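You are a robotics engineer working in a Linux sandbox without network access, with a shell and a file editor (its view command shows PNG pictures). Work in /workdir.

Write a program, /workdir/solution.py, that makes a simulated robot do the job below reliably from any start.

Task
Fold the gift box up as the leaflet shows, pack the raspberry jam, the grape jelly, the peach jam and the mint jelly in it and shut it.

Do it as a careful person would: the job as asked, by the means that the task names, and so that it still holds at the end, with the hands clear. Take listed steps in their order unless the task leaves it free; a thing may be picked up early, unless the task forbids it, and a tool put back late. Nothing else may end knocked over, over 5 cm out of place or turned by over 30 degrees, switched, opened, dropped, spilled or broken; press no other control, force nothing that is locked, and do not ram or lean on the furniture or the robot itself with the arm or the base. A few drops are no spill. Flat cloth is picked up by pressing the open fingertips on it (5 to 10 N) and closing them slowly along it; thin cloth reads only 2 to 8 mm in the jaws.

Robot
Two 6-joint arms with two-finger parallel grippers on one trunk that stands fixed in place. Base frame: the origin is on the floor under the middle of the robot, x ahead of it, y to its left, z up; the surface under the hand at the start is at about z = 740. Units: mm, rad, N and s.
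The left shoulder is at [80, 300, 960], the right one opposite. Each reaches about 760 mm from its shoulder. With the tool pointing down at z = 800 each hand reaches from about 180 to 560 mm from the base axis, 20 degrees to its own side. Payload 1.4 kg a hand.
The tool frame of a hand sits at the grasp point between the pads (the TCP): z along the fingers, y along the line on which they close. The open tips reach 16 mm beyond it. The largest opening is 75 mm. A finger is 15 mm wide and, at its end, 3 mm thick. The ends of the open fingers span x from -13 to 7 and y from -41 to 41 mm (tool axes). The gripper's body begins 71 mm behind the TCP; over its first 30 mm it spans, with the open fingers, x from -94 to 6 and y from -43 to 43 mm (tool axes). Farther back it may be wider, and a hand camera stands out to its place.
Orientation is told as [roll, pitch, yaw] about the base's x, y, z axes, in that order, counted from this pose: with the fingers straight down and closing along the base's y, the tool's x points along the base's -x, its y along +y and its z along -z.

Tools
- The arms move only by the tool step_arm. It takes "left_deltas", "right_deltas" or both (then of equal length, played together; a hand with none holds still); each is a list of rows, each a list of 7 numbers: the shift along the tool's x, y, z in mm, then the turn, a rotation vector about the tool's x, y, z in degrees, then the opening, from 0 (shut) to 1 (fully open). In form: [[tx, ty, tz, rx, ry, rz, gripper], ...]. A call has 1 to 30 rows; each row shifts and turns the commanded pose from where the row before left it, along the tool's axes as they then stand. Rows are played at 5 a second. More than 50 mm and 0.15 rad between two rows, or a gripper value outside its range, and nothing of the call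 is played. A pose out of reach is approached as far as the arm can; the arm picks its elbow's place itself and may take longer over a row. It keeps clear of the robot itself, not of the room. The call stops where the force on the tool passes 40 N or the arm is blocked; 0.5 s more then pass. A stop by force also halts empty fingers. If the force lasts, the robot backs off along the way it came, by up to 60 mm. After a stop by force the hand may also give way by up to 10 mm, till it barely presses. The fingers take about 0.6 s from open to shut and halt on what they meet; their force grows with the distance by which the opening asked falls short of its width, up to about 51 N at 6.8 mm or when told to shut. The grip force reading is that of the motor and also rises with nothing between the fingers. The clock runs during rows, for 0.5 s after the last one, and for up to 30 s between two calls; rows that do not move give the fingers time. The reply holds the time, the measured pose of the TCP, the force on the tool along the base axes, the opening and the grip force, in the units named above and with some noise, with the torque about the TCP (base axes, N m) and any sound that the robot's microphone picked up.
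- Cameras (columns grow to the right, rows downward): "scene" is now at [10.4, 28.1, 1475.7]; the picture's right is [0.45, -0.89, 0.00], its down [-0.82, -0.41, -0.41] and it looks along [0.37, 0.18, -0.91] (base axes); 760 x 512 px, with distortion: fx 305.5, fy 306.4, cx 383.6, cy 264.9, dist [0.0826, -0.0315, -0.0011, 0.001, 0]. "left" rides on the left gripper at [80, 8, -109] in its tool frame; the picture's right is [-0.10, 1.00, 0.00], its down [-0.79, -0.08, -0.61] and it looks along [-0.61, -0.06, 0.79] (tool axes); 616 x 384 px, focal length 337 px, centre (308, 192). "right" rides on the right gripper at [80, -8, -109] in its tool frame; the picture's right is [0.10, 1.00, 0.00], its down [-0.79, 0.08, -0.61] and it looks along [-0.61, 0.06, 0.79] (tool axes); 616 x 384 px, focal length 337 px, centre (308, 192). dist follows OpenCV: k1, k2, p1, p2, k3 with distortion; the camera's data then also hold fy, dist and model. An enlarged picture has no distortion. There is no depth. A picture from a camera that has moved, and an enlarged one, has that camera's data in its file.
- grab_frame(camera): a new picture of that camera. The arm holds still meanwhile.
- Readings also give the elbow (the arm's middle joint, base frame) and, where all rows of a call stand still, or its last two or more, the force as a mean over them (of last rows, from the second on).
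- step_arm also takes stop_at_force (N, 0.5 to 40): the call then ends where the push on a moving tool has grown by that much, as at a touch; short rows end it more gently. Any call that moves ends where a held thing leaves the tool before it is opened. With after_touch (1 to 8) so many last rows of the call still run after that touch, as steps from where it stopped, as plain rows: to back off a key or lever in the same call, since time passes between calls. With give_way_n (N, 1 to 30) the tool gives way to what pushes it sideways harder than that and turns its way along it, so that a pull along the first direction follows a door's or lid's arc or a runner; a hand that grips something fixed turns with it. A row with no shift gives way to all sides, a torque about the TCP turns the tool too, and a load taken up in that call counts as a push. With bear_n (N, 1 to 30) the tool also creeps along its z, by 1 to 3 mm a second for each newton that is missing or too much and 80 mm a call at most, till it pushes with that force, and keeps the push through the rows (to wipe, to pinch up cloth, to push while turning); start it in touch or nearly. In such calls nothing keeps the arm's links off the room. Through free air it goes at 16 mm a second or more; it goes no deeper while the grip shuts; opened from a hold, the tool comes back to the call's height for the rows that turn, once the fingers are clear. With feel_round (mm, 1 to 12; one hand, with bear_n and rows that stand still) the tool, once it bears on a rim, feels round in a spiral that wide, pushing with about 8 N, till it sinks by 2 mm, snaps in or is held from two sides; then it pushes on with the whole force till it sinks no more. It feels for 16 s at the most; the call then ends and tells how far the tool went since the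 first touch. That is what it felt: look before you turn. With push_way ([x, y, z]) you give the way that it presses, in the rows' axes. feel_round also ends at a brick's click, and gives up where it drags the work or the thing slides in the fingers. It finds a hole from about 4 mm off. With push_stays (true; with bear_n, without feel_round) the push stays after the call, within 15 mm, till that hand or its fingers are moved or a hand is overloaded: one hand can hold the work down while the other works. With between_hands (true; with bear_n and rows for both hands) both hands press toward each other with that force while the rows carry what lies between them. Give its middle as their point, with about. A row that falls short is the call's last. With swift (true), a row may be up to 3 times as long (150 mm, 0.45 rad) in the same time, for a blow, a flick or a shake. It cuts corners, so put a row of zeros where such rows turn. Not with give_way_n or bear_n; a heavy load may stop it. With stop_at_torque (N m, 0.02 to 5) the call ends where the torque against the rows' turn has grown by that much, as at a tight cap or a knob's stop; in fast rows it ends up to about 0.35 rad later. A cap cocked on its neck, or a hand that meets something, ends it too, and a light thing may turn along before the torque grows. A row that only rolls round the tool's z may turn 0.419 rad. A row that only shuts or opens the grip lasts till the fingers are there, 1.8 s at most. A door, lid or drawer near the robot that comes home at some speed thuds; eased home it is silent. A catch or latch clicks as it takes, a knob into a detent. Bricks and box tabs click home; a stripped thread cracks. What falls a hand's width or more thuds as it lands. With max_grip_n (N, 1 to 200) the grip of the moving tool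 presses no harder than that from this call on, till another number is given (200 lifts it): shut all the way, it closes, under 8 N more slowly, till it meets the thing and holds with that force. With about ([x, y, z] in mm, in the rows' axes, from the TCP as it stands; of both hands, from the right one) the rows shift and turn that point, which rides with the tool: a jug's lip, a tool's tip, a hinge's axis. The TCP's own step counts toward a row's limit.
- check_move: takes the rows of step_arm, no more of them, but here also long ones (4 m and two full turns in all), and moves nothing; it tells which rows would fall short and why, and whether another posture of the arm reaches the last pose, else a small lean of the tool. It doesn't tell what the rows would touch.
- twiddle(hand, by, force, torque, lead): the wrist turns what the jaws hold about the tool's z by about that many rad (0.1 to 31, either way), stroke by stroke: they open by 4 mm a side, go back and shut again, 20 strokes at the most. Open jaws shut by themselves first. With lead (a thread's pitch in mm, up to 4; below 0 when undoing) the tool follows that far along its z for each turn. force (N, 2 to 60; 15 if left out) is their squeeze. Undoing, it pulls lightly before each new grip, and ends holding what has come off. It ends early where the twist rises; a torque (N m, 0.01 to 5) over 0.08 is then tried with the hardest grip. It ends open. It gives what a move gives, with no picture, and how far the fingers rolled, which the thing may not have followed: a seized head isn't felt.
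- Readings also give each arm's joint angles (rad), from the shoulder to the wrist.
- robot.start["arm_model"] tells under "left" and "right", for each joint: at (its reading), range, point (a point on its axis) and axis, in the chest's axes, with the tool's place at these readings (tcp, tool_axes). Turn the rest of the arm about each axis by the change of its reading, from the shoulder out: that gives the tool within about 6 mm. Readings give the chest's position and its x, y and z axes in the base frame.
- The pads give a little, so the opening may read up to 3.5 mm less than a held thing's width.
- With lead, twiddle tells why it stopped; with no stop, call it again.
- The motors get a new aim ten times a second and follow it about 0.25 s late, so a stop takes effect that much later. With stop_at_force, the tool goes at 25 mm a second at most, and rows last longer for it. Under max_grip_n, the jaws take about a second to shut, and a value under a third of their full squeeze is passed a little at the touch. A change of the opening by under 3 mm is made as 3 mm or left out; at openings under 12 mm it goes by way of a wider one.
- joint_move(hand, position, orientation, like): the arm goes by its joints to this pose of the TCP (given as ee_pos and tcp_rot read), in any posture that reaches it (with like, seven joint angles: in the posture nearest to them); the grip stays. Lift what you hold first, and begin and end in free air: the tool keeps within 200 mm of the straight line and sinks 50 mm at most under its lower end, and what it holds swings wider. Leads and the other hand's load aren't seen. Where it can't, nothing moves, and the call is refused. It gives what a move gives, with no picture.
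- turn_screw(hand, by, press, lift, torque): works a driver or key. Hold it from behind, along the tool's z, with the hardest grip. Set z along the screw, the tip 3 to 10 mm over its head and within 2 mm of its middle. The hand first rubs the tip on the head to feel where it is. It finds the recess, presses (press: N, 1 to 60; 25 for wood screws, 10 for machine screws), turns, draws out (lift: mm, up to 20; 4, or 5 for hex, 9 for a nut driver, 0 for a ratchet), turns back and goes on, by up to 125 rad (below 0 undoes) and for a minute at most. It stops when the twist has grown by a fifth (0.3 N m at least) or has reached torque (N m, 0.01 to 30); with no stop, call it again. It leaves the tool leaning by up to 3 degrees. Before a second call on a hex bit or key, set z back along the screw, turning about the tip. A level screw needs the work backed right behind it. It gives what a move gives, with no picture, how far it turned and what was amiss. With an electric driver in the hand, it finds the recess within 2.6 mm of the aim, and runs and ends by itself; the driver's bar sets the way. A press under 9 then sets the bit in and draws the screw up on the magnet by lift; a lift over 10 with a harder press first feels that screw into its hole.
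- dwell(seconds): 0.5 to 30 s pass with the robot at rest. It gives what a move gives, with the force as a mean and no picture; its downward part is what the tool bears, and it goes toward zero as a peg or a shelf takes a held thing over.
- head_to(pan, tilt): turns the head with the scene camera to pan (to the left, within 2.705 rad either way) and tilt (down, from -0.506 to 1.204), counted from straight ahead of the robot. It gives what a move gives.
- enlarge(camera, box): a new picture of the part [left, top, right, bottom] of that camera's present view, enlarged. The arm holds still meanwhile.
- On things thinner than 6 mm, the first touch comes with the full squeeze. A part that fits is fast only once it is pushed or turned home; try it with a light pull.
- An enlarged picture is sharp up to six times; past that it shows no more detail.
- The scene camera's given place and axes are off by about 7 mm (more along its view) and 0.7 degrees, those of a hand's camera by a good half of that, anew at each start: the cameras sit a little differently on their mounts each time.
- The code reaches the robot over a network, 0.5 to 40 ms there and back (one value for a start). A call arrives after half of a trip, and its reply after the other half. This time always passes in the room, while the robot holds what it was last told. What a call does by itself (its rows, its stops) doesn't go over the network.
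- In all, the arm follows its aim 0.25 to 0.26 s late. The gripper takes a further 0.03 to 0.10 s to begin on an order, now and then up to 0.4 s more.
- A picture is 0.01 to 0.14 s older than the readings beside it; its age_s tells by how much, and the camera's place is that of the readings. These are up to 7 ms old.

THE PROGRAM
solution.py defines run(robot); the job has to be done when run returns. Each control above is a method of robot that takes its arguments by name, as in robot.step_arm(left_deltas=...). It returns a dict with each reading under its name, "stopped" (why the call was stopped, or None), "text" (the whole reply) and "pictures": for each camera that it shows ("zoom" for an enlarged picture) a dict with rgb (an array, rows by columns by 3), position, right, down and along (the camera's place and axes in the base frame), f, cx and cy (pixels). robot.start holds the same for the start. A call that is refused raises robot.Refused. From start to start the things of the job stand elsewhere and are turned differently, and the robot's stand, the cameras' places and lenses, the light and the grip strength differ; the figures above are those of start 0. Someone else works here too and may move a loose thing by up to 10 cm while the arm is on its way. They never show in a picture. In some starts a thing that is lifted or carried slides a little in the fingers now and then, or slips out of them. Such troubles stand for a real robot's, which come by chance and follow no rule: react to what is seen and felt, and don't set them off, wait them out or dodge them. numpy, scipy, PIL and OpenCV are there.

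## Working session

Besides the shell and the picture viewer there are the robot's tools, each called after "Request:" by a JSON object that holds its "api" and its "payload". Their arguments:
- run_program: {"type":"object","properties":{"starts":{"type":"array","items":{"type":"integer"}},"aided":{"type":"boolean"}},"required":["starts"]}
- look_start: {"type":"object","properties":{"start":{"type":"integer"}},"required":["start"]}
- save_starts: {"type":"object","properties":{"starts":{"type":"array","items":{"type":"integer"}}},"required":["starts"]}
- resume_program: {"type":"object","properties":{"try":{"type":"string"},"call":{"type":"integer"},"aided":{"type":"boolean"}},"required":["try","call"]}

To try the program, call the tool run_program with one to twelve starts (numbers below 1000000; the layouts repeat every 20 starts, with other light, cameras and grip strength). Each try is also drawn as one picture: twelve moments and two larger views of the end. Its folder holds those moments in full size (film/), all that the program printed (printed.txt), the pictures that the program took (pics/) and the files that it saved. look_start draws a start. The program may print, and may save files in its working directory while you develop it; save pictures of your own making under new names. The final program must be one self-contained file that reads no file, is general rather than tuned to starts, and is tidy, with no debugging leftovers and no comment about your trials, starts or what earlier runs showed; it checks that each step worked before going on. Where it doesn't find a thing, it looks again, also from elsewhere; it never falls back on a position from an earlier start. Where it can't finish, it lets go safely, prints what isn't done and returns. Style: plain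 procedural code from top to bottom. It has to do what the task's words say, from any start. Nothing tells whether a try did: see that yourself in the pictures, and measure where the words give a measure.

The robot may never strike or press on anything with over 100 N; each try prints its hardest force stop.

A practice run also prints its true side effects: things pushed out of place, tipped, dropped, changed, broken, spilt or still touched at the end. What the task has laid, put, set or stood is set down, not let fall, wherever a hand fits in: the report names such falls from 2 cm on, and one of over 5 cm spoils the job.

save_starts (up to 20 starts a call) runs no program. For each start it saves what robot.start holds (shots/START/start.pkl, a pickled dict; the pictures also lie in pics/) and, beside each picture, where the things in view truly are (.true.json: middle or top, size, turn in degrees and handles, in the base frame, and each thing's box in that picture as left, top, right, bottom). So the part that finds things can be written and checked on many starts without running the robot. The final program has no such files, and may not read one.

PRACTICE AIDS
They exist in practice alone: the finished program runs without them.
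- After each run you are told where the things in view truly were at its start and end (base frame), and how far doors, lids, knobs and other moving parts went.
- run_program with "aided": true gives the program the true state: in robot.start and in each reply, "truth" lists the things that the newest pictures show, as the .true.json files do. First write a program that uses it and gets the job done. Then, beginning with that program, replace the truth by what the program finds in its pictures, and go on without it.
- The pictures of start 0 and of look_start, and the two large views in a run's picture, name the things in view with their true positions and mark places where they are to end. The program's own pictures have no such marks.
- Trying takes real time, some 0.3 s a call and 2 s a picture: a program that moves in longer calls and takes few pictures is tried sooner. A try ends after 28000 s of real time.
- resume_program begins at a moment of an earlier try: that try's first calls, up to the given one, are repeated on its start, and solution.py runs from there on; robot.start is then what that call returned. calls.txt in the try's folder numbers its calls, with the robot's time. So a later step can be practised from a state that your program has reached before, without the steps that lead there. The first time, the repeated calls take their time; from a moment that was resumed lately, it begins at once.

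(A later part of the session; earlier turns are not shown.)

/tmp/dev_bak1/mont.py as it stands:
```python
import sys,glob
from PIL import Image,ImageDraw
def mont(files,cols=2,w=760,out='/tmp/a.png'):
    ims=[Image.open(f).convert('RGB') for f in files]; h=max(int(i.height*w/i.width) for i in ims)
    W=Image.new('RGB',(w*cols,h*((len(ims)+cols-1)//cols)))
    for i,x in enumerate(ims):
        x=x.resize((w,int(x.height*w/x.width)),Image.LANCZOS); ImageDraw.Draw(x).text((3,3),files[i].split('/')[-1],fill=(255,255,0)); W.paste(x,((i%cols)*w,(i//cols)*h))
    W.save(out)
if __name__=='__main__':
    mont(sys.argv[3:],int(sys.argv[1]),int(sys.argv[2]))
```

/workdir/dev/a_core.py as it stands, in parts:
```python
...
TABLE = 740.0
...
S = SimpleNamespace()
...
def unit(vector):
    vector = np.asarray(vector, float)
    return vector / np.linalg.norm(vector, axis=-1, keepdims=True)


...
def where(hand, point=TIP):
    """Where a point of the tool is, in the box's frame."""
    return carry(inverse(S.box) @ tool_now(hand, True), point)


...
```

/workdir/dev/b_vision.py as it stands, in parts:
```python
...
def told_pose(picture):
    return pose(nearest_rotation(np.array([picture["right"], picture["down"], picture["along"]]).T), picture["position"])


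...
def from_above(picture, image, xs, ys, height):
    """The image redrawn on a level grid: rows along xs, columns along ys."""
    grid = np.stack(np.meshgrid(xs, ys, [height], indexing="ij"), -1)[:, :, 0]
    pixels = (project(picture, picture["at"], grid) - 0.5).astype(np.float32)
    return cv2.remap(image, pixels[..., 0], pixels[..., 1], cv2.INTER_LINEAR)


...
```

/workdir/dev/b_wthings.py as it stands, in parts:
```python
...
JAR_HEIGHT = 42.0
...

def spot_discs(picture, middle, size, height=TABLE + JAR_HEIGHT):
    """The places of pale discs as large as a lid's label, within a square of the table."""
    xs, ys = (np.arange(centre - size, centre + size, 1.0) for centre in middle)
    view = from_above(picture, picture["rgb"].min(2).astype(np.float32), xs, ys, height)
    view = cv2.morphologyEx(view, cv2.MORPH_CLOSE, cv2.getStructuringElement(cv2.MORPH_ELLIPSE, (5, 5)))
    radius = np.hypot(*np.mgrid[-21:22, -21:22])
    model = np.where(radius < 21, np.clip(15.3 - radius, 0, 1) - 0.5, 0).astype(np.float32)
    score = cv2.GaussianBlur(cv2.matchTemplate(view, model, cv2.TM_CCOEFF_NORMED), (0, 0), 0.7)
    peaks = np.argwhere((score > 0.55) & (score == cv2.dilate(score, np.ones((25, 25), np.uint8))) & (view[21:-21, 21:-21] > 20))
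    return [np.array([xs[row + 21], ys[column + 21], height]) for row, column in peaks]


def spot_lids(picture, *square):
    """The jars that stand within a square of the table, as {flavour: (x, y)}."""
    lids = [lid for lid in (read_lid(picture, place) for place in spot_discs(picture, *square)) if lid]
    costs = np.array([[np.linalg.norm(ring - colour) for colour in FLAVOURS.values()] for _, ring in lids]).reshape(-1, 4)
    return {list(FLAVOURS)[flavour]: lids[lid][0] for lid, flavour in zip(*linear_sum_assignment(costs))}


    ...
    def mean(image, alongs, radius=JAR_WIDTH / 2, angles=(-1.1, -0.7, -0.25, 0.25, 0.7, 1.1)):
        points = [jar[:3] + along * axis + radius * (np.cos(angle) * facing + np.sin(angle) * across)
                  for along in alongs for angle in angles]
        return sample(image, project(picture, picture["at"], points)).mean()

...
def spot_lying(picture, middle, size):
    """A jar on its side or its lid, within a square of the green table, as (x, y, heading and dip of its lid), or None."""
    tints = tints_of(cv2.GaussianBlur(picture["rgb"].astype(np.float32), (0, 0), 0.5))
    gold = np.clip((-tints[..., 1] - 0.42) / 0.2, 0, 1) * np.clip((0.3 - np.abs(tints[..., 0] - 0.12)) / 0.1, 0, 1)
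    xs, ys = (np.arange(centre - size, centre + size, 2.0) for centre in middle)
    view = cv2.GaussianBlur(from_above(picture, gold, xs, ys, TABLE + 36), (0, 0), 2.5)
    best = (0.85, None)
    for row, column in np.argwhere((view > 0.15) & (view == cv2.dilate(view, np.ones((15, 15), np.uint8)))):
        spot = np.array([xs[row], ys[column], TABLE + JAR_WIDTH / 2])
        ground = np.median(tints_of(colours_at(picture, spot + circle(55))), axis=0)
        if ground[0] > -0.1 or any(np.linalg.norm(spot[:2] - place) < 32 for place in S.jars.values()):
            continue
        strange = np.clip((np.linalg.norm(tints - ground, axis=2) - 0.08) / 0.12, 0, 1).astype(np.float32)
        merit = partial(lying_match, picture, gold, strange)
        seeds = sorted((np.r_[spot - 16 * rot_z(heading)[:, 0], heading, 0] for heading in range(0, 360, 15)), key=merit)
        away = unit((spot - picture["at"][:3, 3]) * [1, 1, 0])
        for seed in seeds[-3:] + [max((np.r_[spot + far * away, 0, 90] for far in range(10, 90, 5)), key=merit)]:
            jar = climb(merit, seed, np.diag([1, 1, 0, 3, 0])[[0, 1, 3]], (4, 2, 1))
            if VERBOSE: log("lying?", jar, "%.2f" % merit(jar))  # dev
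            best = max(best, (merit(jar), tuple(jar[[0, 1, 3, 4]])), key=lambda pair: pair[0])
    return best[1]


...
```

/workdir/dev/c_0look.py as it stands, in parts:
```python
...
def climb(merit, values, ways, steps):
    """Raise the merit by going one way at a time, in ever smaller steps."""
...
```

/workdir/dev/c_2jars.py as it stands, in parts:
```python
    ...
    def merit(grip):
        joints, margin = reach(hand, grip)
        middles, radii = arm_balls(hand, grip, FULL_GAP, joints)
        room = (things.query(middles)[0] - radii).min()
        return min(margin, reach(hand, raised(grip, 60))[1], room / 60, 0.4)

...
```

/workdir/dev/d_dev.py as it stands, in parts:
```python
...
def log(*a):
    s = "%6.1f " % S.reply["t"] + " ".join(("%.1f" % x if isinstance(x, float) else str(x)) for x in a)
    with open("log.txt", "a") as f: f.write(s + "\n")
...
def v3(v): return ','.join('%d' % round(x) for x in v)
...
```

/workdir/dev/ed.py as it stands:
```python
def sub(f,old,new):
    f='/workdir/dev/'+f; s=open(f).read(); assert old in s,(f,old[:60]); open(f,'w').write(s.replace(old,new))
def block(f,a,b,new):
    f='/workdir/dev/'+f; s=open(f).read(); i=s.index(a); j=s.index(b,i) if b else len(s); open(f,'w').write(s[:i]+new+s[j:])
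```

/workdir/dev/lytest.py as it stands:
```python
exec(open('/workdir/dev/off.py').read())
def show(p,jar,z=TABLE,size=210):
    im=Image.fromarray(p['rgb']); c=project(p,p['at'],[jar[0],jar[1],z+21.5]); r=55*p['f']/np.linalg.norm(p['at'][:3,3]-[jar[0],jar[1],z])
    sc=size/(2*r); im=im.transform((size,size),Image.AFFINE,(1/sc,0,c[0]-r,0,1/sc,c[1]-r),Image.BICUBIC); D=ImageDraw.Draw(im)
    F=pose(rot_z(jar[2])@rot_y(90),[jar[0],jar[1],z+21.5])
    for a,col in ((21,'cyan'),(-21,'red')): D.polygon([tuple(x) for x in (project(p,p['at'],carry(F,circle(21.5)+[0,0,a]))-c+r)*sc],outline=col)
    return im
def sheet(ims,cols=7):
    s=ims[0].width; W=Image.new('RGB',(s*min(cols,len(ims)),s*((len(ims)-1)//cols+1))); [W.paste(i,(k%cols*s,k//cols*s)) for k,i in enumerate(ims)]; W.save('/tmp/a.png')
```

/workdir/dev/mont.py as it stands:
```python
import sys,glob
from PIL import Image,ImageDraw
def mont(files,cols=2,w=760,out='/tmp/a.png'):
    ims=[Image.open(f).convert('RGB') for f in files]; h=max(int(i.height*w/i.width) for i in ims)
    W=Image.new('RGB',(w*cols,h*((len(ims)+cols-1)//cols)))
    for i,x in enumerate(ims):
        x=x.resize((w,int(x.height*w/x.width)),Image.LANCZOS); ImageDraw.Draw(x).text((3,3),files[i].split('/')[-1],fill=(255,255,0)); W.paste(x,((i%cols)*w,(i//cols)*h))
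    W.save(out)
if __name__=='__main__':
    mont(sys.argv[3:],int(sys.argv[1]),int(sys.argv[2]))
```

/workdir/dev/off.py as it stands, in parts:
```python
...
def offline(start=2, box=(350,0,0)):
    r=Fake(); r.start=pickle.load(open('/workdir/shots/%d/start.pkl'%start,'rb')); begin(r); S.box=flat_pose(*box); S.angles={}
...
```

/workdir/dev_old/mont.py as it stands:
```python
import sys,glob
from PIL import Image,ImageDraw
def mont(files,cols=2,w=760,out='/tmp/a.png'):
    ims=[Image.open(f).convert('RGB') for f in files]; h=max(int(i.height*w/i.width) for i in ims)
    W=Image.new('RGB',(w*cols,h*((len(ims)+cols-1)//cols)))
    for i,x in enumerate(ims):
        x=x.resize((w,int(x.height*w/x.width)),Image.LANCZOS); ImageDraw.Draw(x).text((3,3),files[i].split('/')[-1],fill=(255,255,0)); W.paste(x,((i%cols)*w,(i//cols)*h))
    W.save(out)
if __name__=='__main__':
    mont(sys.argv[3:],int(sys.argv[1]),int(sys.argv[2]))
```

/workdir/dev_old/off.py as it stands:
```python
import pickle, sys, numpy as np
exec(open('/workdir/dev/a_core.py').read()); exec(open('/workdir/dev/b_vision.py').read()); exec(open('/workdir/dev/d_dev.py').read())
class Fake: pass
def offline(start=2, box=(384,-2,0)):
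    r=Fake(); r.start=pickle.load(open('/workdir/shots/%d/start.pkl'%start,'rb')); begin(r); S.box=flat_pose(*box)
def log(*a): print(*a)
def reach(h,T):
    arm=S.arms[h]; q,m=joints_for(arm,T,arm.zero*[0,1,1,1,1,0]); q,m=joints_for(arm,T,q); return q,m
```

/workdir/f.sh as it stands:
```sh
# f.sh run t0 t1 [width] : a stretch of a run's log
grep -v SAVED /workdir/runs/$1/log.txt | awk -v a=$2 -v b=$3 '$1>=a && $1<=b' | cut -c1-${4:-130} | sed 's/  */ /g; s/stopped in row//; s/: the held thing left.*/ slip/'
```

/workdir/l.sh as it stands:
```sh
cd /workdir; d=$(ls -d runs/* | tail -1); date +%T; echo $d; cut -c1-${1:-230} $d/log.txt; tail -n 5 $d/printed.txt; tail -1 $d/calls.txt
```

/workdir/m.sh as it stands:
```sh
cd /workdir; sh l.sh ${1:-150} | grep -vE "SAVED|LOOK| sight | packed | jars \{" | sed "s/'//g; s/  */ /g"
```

```bash
cd /workdir && sh m.sh 130 | sed 's/(raspb[^)]*), (grape[^)]*), //' | grep -v "====="
```

```text
01:25:43
runs/069_start82
 589.5 [(peach, 493,-454,761, 0), (mint , 593,-352,761, 0)]
 601.6 jar r 40,-382,29 e -1,2,-2 F 0,-1,-1 g42 back=89 front=90 RBE=89 RI=87 RO=90 RT=92 BOX 400,-4,1 
 607.3 STAGED DROP r -30,-39,112 e 0,-1,0 F 0,0,1 g52 LT=93 
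 607.3 TROUBLE staged drop
 624.5 [(peach, 388,-44,765, 90), (mint , 593,-352,761, 0)]
 624.5 astray 214 [13,78, 13,27]
 624.5 take out -11,-41,-8,-74
 631.9 astray r -19,-44,19 e 10,3,4 F -2,-1,2 g65 back=88 LI=86 lid=-4 RFE=89 
 634.7 jar r -17,-41,17 e 8,0,4 F -1,0,3 g42 BOX 400,-7,1 
 649.1 [(peach, 465,-452,762, 90), (mint , 593,-352,761, 0)]
 652.7 seen 466,-454,-6,0 466,-457,3,0
 652.7 stand up 460,-460 0
 660.6 jar r 38,-449,13 e 1,1,1 F -1,1,1 g42 LO=90 BOX 404,-8,2 
 671.1 [(peach, 458,-452,761, 90), (mint , 593,-352,761, 0)]
 674.1 seen 462,-454,63,0 459,-458,66,0
 674.1 stand up 460,-460 10
 682.2 jar r 35,-453,14 e -1,1,1 F 3,0,1 g42 
 697.6 [(peach, 460,-454,761, 0), (mint , 593,-352,761, 0)]
 705.6 jar r 42,-445,26 e -1,-1,1 F -1,1,-1 g42 
 709.0 STOP stopped in row 8 (right hand): the held thing left the tool; the commanded pose is now the measured one
 709.0 TROUBLE stopped in row 8 (right hand): the held thing left the tool; the commanded pose is now the measured one
 715.0 [(peach, 412,-229,761, 0), (mint , 593,-352,761, 0)]
 719.7 TROUBLE the peach jam isnt where it was
 726.3 [(peach, 412,-229,761, 0), (mint , 593,-352,761, 0)]
 730.4 seen 432,-242,0,90 419,-232,114,0
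 730.4 stand up 460,-460 0
 737.6 jar r 1,-221,15 e 1,0,-1 F 0,0,0 g42 back=89 lid=-2 
 748.8 [(peach, 459,-454,761, 0), (mint , 593,-352,761, 0)]
 756.4 jar r 40,-446,27 e 1,0,0 F -2,1,2 g42 
 765.2 set r 14,-19,32 e -2,1,-2 F -1,1,-1 g42 
 771.7 [(peach, 415,-27,764, 0), (mint , 593,-352,761, 0)]
 780.5 jar r 178,-352,28 e -2,-1,-1 F 0,0,2 g42 
 783.9 STAGED DROP r 140,-300,221 e -2,-1,1 F 3,-1,0 g52 heard: thud
 783.9 TROUBLE staged drop
 787.0 [(peach, 415,-27,764, 0), (mint , 588,-350,761, 0)]
 795.0 jar r 168,-350,28 e 3,0,-1 F -1,1,1 g42 
 801.2 STAGED DROP r -31,-70,112 e 1,-1,0 F 0,0,0 g52 
 801.2 TROUBLE staged drop
 819.3 [(peach, 414,-27,764, 0), (mint , 397,-79,765, 90)]
 819.3 astray 270 [14,79, 14,33, 10,-20]
 819.3 take out -8,-74,-46,-102
 825.6 astray r -8,-74,23 e 2,0,0 F -3,-1,3 g56 lid=-4 
 828.2 jar r -5,-72,22 e 0,-2,-1 F 0,0,2 g42 BOX 407,-8,3 
 841.6 [(peach, 420,-26,764, 0), (mint , 461,-451,762, 90)]
 844.7 seen 462,-454,357,0 465,-455,363,0
 844.7 stand up 460,-460 0
 852.5 jar r 27,-448,15 e -3,3,-1 F 0,0,-1 g43 BOX 409,-9,4 
 863.7 [(peach, 420,-26,764, 0), (mint , 454,-456,762, 90)]
 866.6 seen 454,-459,48,0 453,-460,60,0
 866.6 stand up 450,-460 8
 874.8 jar r 13,-454,16 e -3,0,-1 F 2,0,0 g42 
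 890.8 [(peach, 420,-26,764, 0), (mint , 448,-454,761, 0)]
 898.5 jar r 14,-445,28 e -1,1,-1 F 0,0,2 g42 
 902.6 STAGED DROP r -20,-176,159 e 0,1,1 F 1,0,0 g52 lid=-2 heard: thud
 902.6 TROUBLE staged drop
 908.6 [(peach, 420,-26,764, 0), (mint , 340,-264,762, 90)]
 911.5 seen 343,-267,204,0 342,-267,207,0
 911.5 stand up 450,-460 0
 919.7 jar r -86,-250,13 e -2,0,1 F 0,-1,-1 g42 
 932.0 [(peach, 420,-26,764, 0), (mint , 450,-456,761, 90)]
 934.7 TROUBLE the mint jelly isnt where it was
 940.5 [(peach, 420,-26,764, 0), (mint , 450,-456,761, 90)]
 943.4 seen 451,-458,114,0 450,-461,117,0
 943.4 stand up 450,-460 8
 951.4 jar r 10,-455,15 e -1,-1,0 F -1,0,0 g42 
 966.3 [(peach, 420,-26,764, 0), (mint , 446,-456,761, 0)]
 973.6 jar r 12,-446,27 e -1,0,0 F -1,0,0 g42 
 981.2 set r 11,-70,30 e 1,2,0 F 0,-1,0 g42 
 987.1 [(peach, 421,-24,764, 0), (mint , 419,-78,764, 0)]
731 987.5 s enlarge
```

```bash
cd /workdir && sh f.sh 069_start82 714 732 120; ls runs/069_start82/pics | grep right.png | tr '\n' ' '; grep grab_frame runs/069_start82/calls.txt | awk '$2>700 && $2<760' | tr '\n' ';'
```

```text
 715.0 LOOK 409,-11,2 true 404,-8,2 lid=-4 LT=83(93) RT=83(92) RI=97(88) front=90 back=90
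 715.0 packed ['r', 'g'] ['14,79', '13,28']
 715.0 jars {'p': '416,-232', 'm': '596,-356'} None
 715.0 [('raspb', '414,71,764', 0), ('grape', '415,20,764', 0), ('peach', '412,-229,761', 0), ('mint ', '593,-352,761', 
 715.0 ===== pack all the jars 5
 718.5 sight p 416,-232 415,-231
 719.7 sight p 415,-231 None
 719.7 TROUBLE the peach jam isn't where it was
 726.3 LOOK 409,-11,2 true 404,-8,2 lid=-4 LT=83(93) RT=83(92) RI=97(88) front=90 back=90
 726.3 packed ['r', 'g'] ['14,79', '13,28']
 726.3 jars {'m': '596,-356'} 432,-242,0,90
 726.3 [('raspb', '414,71,764', 0), ('grape', '415,20,764', 0), ('peach', '412,-229,761', 0), ('mint ', '593,-352,761', 
 726.3 ===== pack all the jars 6
 730.4 seen 432,-242,0,90 419,-232,114,0
 730.4 stand up 460,-460 0
460_right.png 462_right.png 465_right.png 467_right.png 514_right.png 531_right.png 550_right.png 552_right.png 566_right.png 568_right.png 578_right.png 595_right.png 597_right.png 615_right.png 617_right.png 629_right.png 631_right.png 679_right.png 697_right.png 713_right.png 715_right.png 730_right.png 746_right.png 756_right.png 773_right.png 775_right.png 499 700.8 s grab_frame;501 702.0 s grab_frame;515 718.5 s grab_frame;517 719.7 s grab_frame;527 730.4 s grab_frame;543 751.3 s grab_frame;545 752.5 s grab_frame;
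```

```bash
cd /workdir/runs/069_start82/pics && python3 /workdir/dev/mont.py 3 430 566_right.png 568_right.png 578_right.png; cd /workdir; cat > /tmp/t.py <<'EOF'
exec(open('/workdir/dev/lytest.py').read())
import json
VERBOSE=True
offline(2)
vars(S).update(pickle.load(open('/workdir/runs/069_start82/pack_all_the_jars5.pkl','rb')))
def pic(n,cam='zoom'):
    d='/workdir/runs/069_start82/pics/%03d_%s'%(n,cam); p=json.load(open(d+'.json')); p['rgb']=np.uint8(np.clip(cv2.imread(d+'.png')[...,::-1]*S.gains['scene' if cam=='zoom' else cam],0,255))
    p['at']=told_pose(p)@(S.scene_error if cam=='zoom' else np.eye(4)); return p
for n in (566,568,578):
    p=pic(n,'right'); print(n,p['at'][:3,3],p['at'][:3,2],spot_discs(p,(415,-231),60),spot_lids(p,(415,-231),150))
EOF
python3 /tmp/t.py
```

```text
lid [ 414. -226.] gold 0.96 edge 15.1 [88. 56. 20.] [247.5 239.7 210.1]
566 [ 421.3 -387.5  877.6] [-0.1  1.  -0.2] [array([ 414., -226.,  782.])] {'peach jam': (np.float64(413.6036589258104), np.float64(-226.35548994745284))}
568 [ 420.3 -375.9  844.8] [-0.1  1.  -0.2] [] {}
lid [ 417. -227.] gold 1.00 edge 14.5 [94. 56. 14.] [256.  253.5 224.5]
578 [ 377.2 -173.4  970.9] [ 0.4 -0.5 -0.8] [array([ 417., -227.,  782.])] {'peach jam': (np.float64(416.9672264128131), np.float64(-227.330853685759))}
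```

View /tmp/a.png

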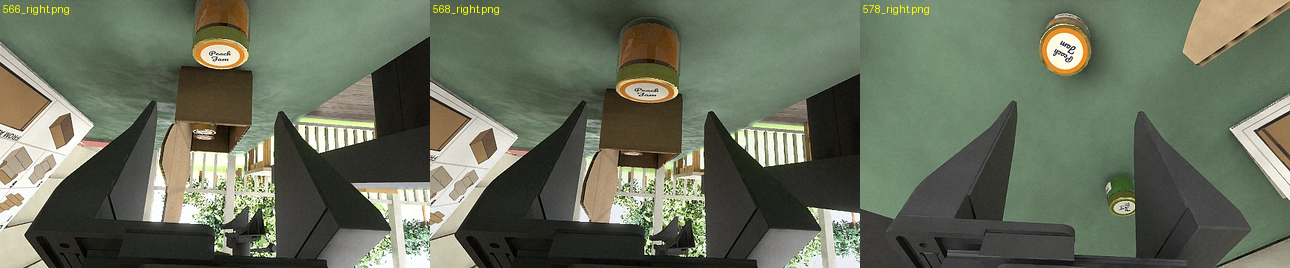

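```bash
cd /workdir; cat >> /tmp/t.py <<'EOF'
ims=[]
for n in (566,568):
    picture=pic(n,'right'); middle=(415,-231); size=50; height=TABLE+JAR_HEIGHT
    xs, ys = (np.arange(centre - size, centre + size, 1.0) for centre in middle)
    view = from_above(picture, picture["rgb"].min(2).astype(np.float32), xs, ys, height)
    view = cv2.morphologyEx(view, cv2.MORPH_CLOSE, cv2.getStructuringElement(cv2.MORPH_ELLIPSE, (5, 5)))
    radius = np.hypot(*np.mgrid[-21:22, -21:22])
    model = np.where(radius < 21, np.clip(15.3 - radius, 0, 1) - 0.5, 0).astype(np.float32)
    score = cv2.GaussianBlur(cv2.matchTemplate(view, model, cv2.TM_CCOEFF_NORMED), (0, 0), 0.7); print(score.max())
    ims+= [Image.fromarray(from_above(picture,picture['rgb'],xs,ys,height)).resize((250,250)),Image.fromarray(np.uint8(view)).convert('RGB').resize((250,250))]
sheet(ims)
EOF
python3 /tmp/t.py | tail -2; grep -h " sight " runs/06[25]_*/log.txt | grep -c None;  grep -h " sight " runs/06[25]_*/log.txt | wc -l; grep " sight " runs/06[25]_*/log.txt | grep None
```

```text
0.6257529
0.5045112
2
301
runs/062_start65/log.txt: 605.8 sight r 262,470 None
runs/065_start99/log.txt:  75.5 sight g 552,245 None
```

View /tmp/a.png

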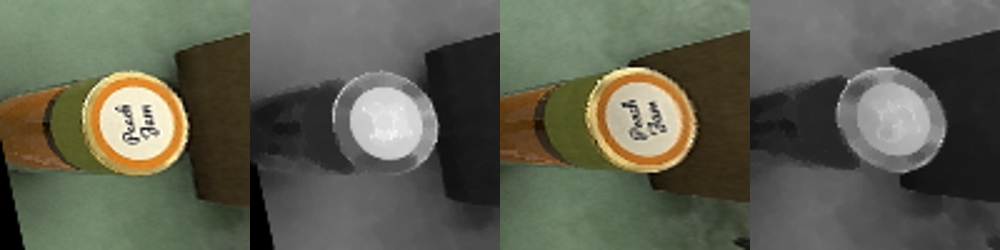

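```bash
cd /workdir; cat > /tmp/t.py <<'EOF'
exec(open('/workdir/dev/lytest.py').read())
import json,re,os
offline(2)
def variants(picture,middle,size=60,height=TABLE+JAR_HEIGHT):
    xs, ys = (np.arange(centre - size, centre + size, 1.0) for centre in middle)
    raw = from_above(picture, picture["rgb"].min(2).astype(np.float32), xs, ys, height)
    closed = cv2.morphologyEx(raw, cv2.MORPH_CLOSE, cv2.getStructuringElement(cv2.MORPH_ELLIPSE, (5, 5)))
    radius = np.hypot(*np.mgrid[-21:22, -21:22])
    out=[]
    for view,R,inner in ((closed,21,0),(raw,21,0),(raw,19,10),(raw,20,9)):
        mask=(radius<R)&(radius>=inner)
        model = np.clip(15.3 - radius, 0, 1); model=np.where(mask,model-(0.5 if inner==0 else model[mask].mean()),0).astype(np.float32)
        if inner: score=cv2.matchTemplate(view, model, cv2.TM_CCOEFF_NORMED, mask=mask.astype(np.float32)); score=np.nan_to_num(score,nan=0,posinf=0,neginf=0)
        else: score=cv2.matchTemplate(view, model, cv2.TM_CCOEFF_NORMED)
        score=cv2.GaussianBlur(score,(0,0),0.7); k=np.unravel_index(score.argmax(),score.shape)
        far=np.hypot(*(np.indices(score.shape)-np.array(k)[:,None,None]))>25
        out+=[score.max(),score[far].max()]
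    return out
R=[]
for d in sorted(glob.glob('runs/065_*'))+['runs/069_start82']:
    gains=pickle.load(open(sorted(glob.glob(d+'/pack_all*.pkl'))[0],'rb'))['gains']
    S_=[l.split() for l in open(d+'/log.txt') if ' sight ' in l]
    pics=sorted([f for f in glob.glob(d+'/pics/*t.json')],key=lambda f:int(os.path.basename(f).split('_')[0]))
    P=[(f,json.load(open(f))) for f in pics]
    places={tuple(map(int,l[3].split(','))) for l in S_}
    for f,p in P:
        at_=told_pose(p)
        if at_[2,3]>930: continue
        aim=at_[:3,3]+150*unit(at_[:3,2]*[1,1,0])
        best=min(places,key=lambda q:np.linalg.norm(aim[:2]-q))
        if np.linalg.norm(aim[:2]-best)>45: continue
        p['rgb']=np.uint8(np.clip(cv2.imread(f[:-4]+'png')[...,::-1]*gains['left' if 'left' in f else 'right'],0,255)); p['at']=at_
        R.append((variants(p,best),f))
A=np.array([r for r,_ in R]); np.set_printoptions(precision=2)
print(len(A)); 
for q in (0,2,5,20,50,95,100): print(q,np.percentile(A,q,axis=0))
for i in np.argsort(A[:,0])[:10]: print(A[i],R[i][1][5:])
EOF
python3 /tmp/t.py
```

```text
176
0 [0.26 0.18 0.27 0.17 0.32 0.22 0.29 0.22]
2 [0.36 0.22 0.34 0.21 0.35 0.24 0.36 0.24]
5 [0.51 0.23 0.4  0.22 0.39 0.25 0.41 0.26]
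20 [0.65 0.26 0.57 0.26 0.57 0.3  0.6  0.31]
50 [0.75 0.32 0.7  0.31 0.75 0.35 0.77 0.36]
95 [0.84 0.42 0.82 0.38 0.89 0.44 0.9  0.44]
100 [0.86 0.53 0.85 0.53 0.92 0.5  0.92 0.53]
[0.26 0.23 0.27 0.22 0.34 0.28 0.29 0.27] 065_start99/pics/076_left.json
[0.32 0.29 0.27 0.27 0.4  0.3  0.4  0.31] 065_start58/pics/497_right.json
[0.32 0.23 0.3  0.22 0.33 0.26 0.35 0.29] 065_start92/pics/452_left.json
[0.33 0.31 0.33 0.28 0.36 0.32 0.38 0.33] 065_start92/pics/044_left.json
[0.39 0.26 0.38 0.25 0.38 0.37 0.39 0.38] 065_start82/pics/454_right.json
[0.42 0.3  0.39 0.31 0.36 0.35 0.38 0.36] 069_start82/pics/462_right.json
[0.46 0.34 0.36 0.26 0.34 0.22 0.33 0.22] 065_start86/pics/041_left.json
[0.47 0.27 0.37 0.26 0.32 0.3  0.32 0.3 ] 065_start86/pics/043_left.json
[0.5  0.34 0.57 0.32 0.79 0.35 0.76 0.38] 069_start82/pics/568_right.json
[0.51 0.28 0.39 0.27 0.35 0.3  0.4  0.31] 069_start82/pics/746_right.json
```

```bash
cd /workdir && cat > /tmp/e.py <<'EOF'
exec(open('/workdir/dev/ed.py').read())
block('b_wthings.py','def spot_discs(','def spot_lids(','''def spot_discs(picture, middle, size, height=TABLE + JAR_HEIGHT):
    """The places of pale discs as large as a lid's label, within a square of the table.

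    They are matched as a whole with the writing rubbed out and, since the rim may glare, also by their edge alone.
    """
    xs, ys = (np.arange(centre - size, centre + size, 1.0) for centre in middle)
    view = from_above(picture, picture["rgb"].min(2).astype(np.float32), xs, ys, height)
    plain = cv2.morphologyEx(view, cv2.MORPH_CLOSE, cv2.getStructuringElement(cv2.MORPH_ELLIPSE, (5, 5)))
    radius = np.hypot(*np.mgrid[-21:22, -21:22]).astype(np.float32)
    model = np.where(radius < 21, np.clip(15.3 - radius, 0, 1) - 0.5, 0)
    whole = cv2.matchTemplate(plain, model, cv2.TM_CCOEFF_NORMED)
    edge = cv2.matchTemplate(view, model, cv2.TM_CCOEFF_NORMED, mask=np.uint8((radius > 9) & (radius < 20)))
    score = cv2.GaussianBlur(np.fmax(whole, np.where(edge < 1, edge - 0.1, 0)), (0, 0), 0.7)
    peaks = np.argwhere((score > 0.55) & (score == cv2.dilate(score, np.ones((25, 25), np.uint8))) & (plain[21:-21, 21:-21] > 20))
    return [np.array([xs[row + 21], ys[column + 21], height]) for row, column in peaks]


''')
sub('b_wthings.py','''        for seed in seeds[-3:] + [max((np.r_[spot + far * away, 0, 90] for far in range(10, 90, 5)), key=merit)]:
            jar = climb(merit, seed, np.diag([1, 1, 0, 3, 0])[[0, 1, 3]], (4, 2, 1))
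            if VERBOSE: log("lying?", jar, "%.2f" % merit(jar))  # dev
            best = max(best, (merit(jar), tuple(jar[[0, 1, 3, 4]])), key=lambda pair: pair[0])
    return best[1]
''','''        seeds = seeds[-3:] + [max((np.r_[spot + far * away, 0, dip] for far in range(-20, 90, 5)), key=merit) for dip in (90, -90)]
        jars += [climb(merit, seed, np.diag([1, 1, 0, 3, 0])[[0, 1, 3]], (4, 2, 1)) for seed in seeds]
        scores += [merit(jar) for jar in jars[-len(seeds):]]
    if VERBOSE: log("lying?", ["%s %.2f" % (v3(jar[[0, 1, 3, 4]]), score) for jar, score in sorted(zip(jars, scores), key=lambda p: -p[1])[:5]])  # dev
    if max(scores, default=0) < 0.85 or jars[np.argmax(scores)][4] < 0:
        return None
    return tuple(jars[np.argmax(scores)][[0, 1, 3, 4]])
''')
sub('b_wthings.py','    best = (0.85, None)\n','    jars, scores = [], []\n')
EOF
python3 /tmp/e.py; cat > /tmp/t.py <<'EOF'
exec(open('/workdir/dev/lytest.py').read())
import json,time
offline(2)
def pic(run,n,cam='zoom'):
    d='/workdir/runs/%s/pics/%03d_%s'%(run,n,cam); p=json.load(open(d+'.json')); p['rgb']=np.uint8(np.clip(cv2.imread(d+'.png')[...,::-1]*S.gains['scene' if cam=='zoom' else cam],0,255))
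    p['at']=told_pose(p)@(S.scene_error if cam=='zoom' else np.eye(4)); return p
R='069_start82'
vars(S).update(pickle.load(open('/workdir/runs/069_start82/pack_all_the_jars5.pkl','rb')))
for n in (566,568,578):
    p=pic(R,n,'right'); print(n,spot_discs(p,(415,-231),60),spot_lids(p,(415,-231),150))
t=time.time(); p=pic(R,576); print(spot_lids(p,(450,-330),400),time.time()-t)
VERBOSE=True
print('upright'); spot_lying(p,(415,-231),70); spot_lying(pic(R,578,'right'),(415,-231),70)
print('lying')
for n in (514,531,679,697,730,756): spot_lying(pic(R,n,'right'),(400,-380),170)
for n in (555,512,528,593): spot_lying(pic('067_start82',n),(450,-330),400)
EOF
python3 /tmp/t.py | sed "s/np.float64//g; s/'//g" | cut -c1-200
```

```text
566 [array([ 414., -227.,  782.])] {peach jam: ((413.6680689754094), (-226.64813573209776))}
568 [array([ 412., -224.,  782.])] {peach jam: ((412.36351584968594), (-224.1030513234361))}
578 [array([ 417., -227.,  782.])] {peach jam: ((416.9672264128131), (-227.330853685759))}
{peach jam: ((416.29492150093836), (-232.0)), grape jelly: ((422.6373766470247), (17.705078499061663)), mint jelly: ((596.4607955324125), (-356.2111419192497))} 0.1990220546722412
upright
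lying? [415,-233,0,-90 1.19, 433,-243,0,90 1.18, 415,-228,147,0 1.01, 413,-227,150,0 0.97, 415,-232,120,0 0.86]
lying? [424,-236,0,90 1.21, 427,-240,0,-90 0.83, 417,-227,132,0 0.77, 415,-226,129,0 0.77, 416,-226,135,0 0.77]
lying
lying? [468,-458,357,0 1.43, 468,-458,0,0 1.42, 469,-459,3,0 1.39, 474,-461,0,90 0.88, 474,-461,0,90 0.88]
lying? [460,-458,66,0 1.24, 460,-457,66,0 1.23, 460,-457,69,0 1.22, 475,-446,0,90 0.76, 461,-446,135,0 0.64]
lying? [466,-456,3,0 1.39, 467,-456,3,0 1.38, 466,-458,357,0 1.36, 501,-458,0,-90 0.93, 503,-455,0,90 0.69]
lying? [455,-460,63,0 1.24, 457,-461,57,0 1.20, 458,-462,60,0 1.20, 487,-440,0,-90 0.75, 473,-448,0,90 0.67]
lying? [343,-261,204,0 1.36, 343,-261,210,0 1.32, 345,-264,201,0 1.24, 351,-267,0,-90 0.75, 360,-271,0,90 0.63]
lying? [452,-460,120,0 1.40, 457,-458,126,0 1.29, 457,-457,123,0 1.28, 473,-438,0,-90 0.44, 474,-438,0,90 0.37]
lying? [501,-461,0,90 1.31, 499,-460,0,90 1.27, 476,-435,117,0 0.90, 476,-435,117,0 0.89, 474,-434,120,0 0.83]
lying? [504,-465,0,0 1.30, 504,-465,0,0 1.29, 506,-467,6,0 1.29, 509,-469,12,0 1.16, 503,-453,45,0 0.80]
lying? [499,-456,75,0 1.19, 500,-455,78,0 1.15, 495,-459,63,0 1.08, 480,-440,147,0 0.85, 510,-460,0,-90 0.83]
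lying? [498,-458,60,0 1.20, 495,-458,51,0 1.17, 494,-461,45,0 1.13, 507,-466,0,-90 0.94, 481,-441,135,0 0.89]
```

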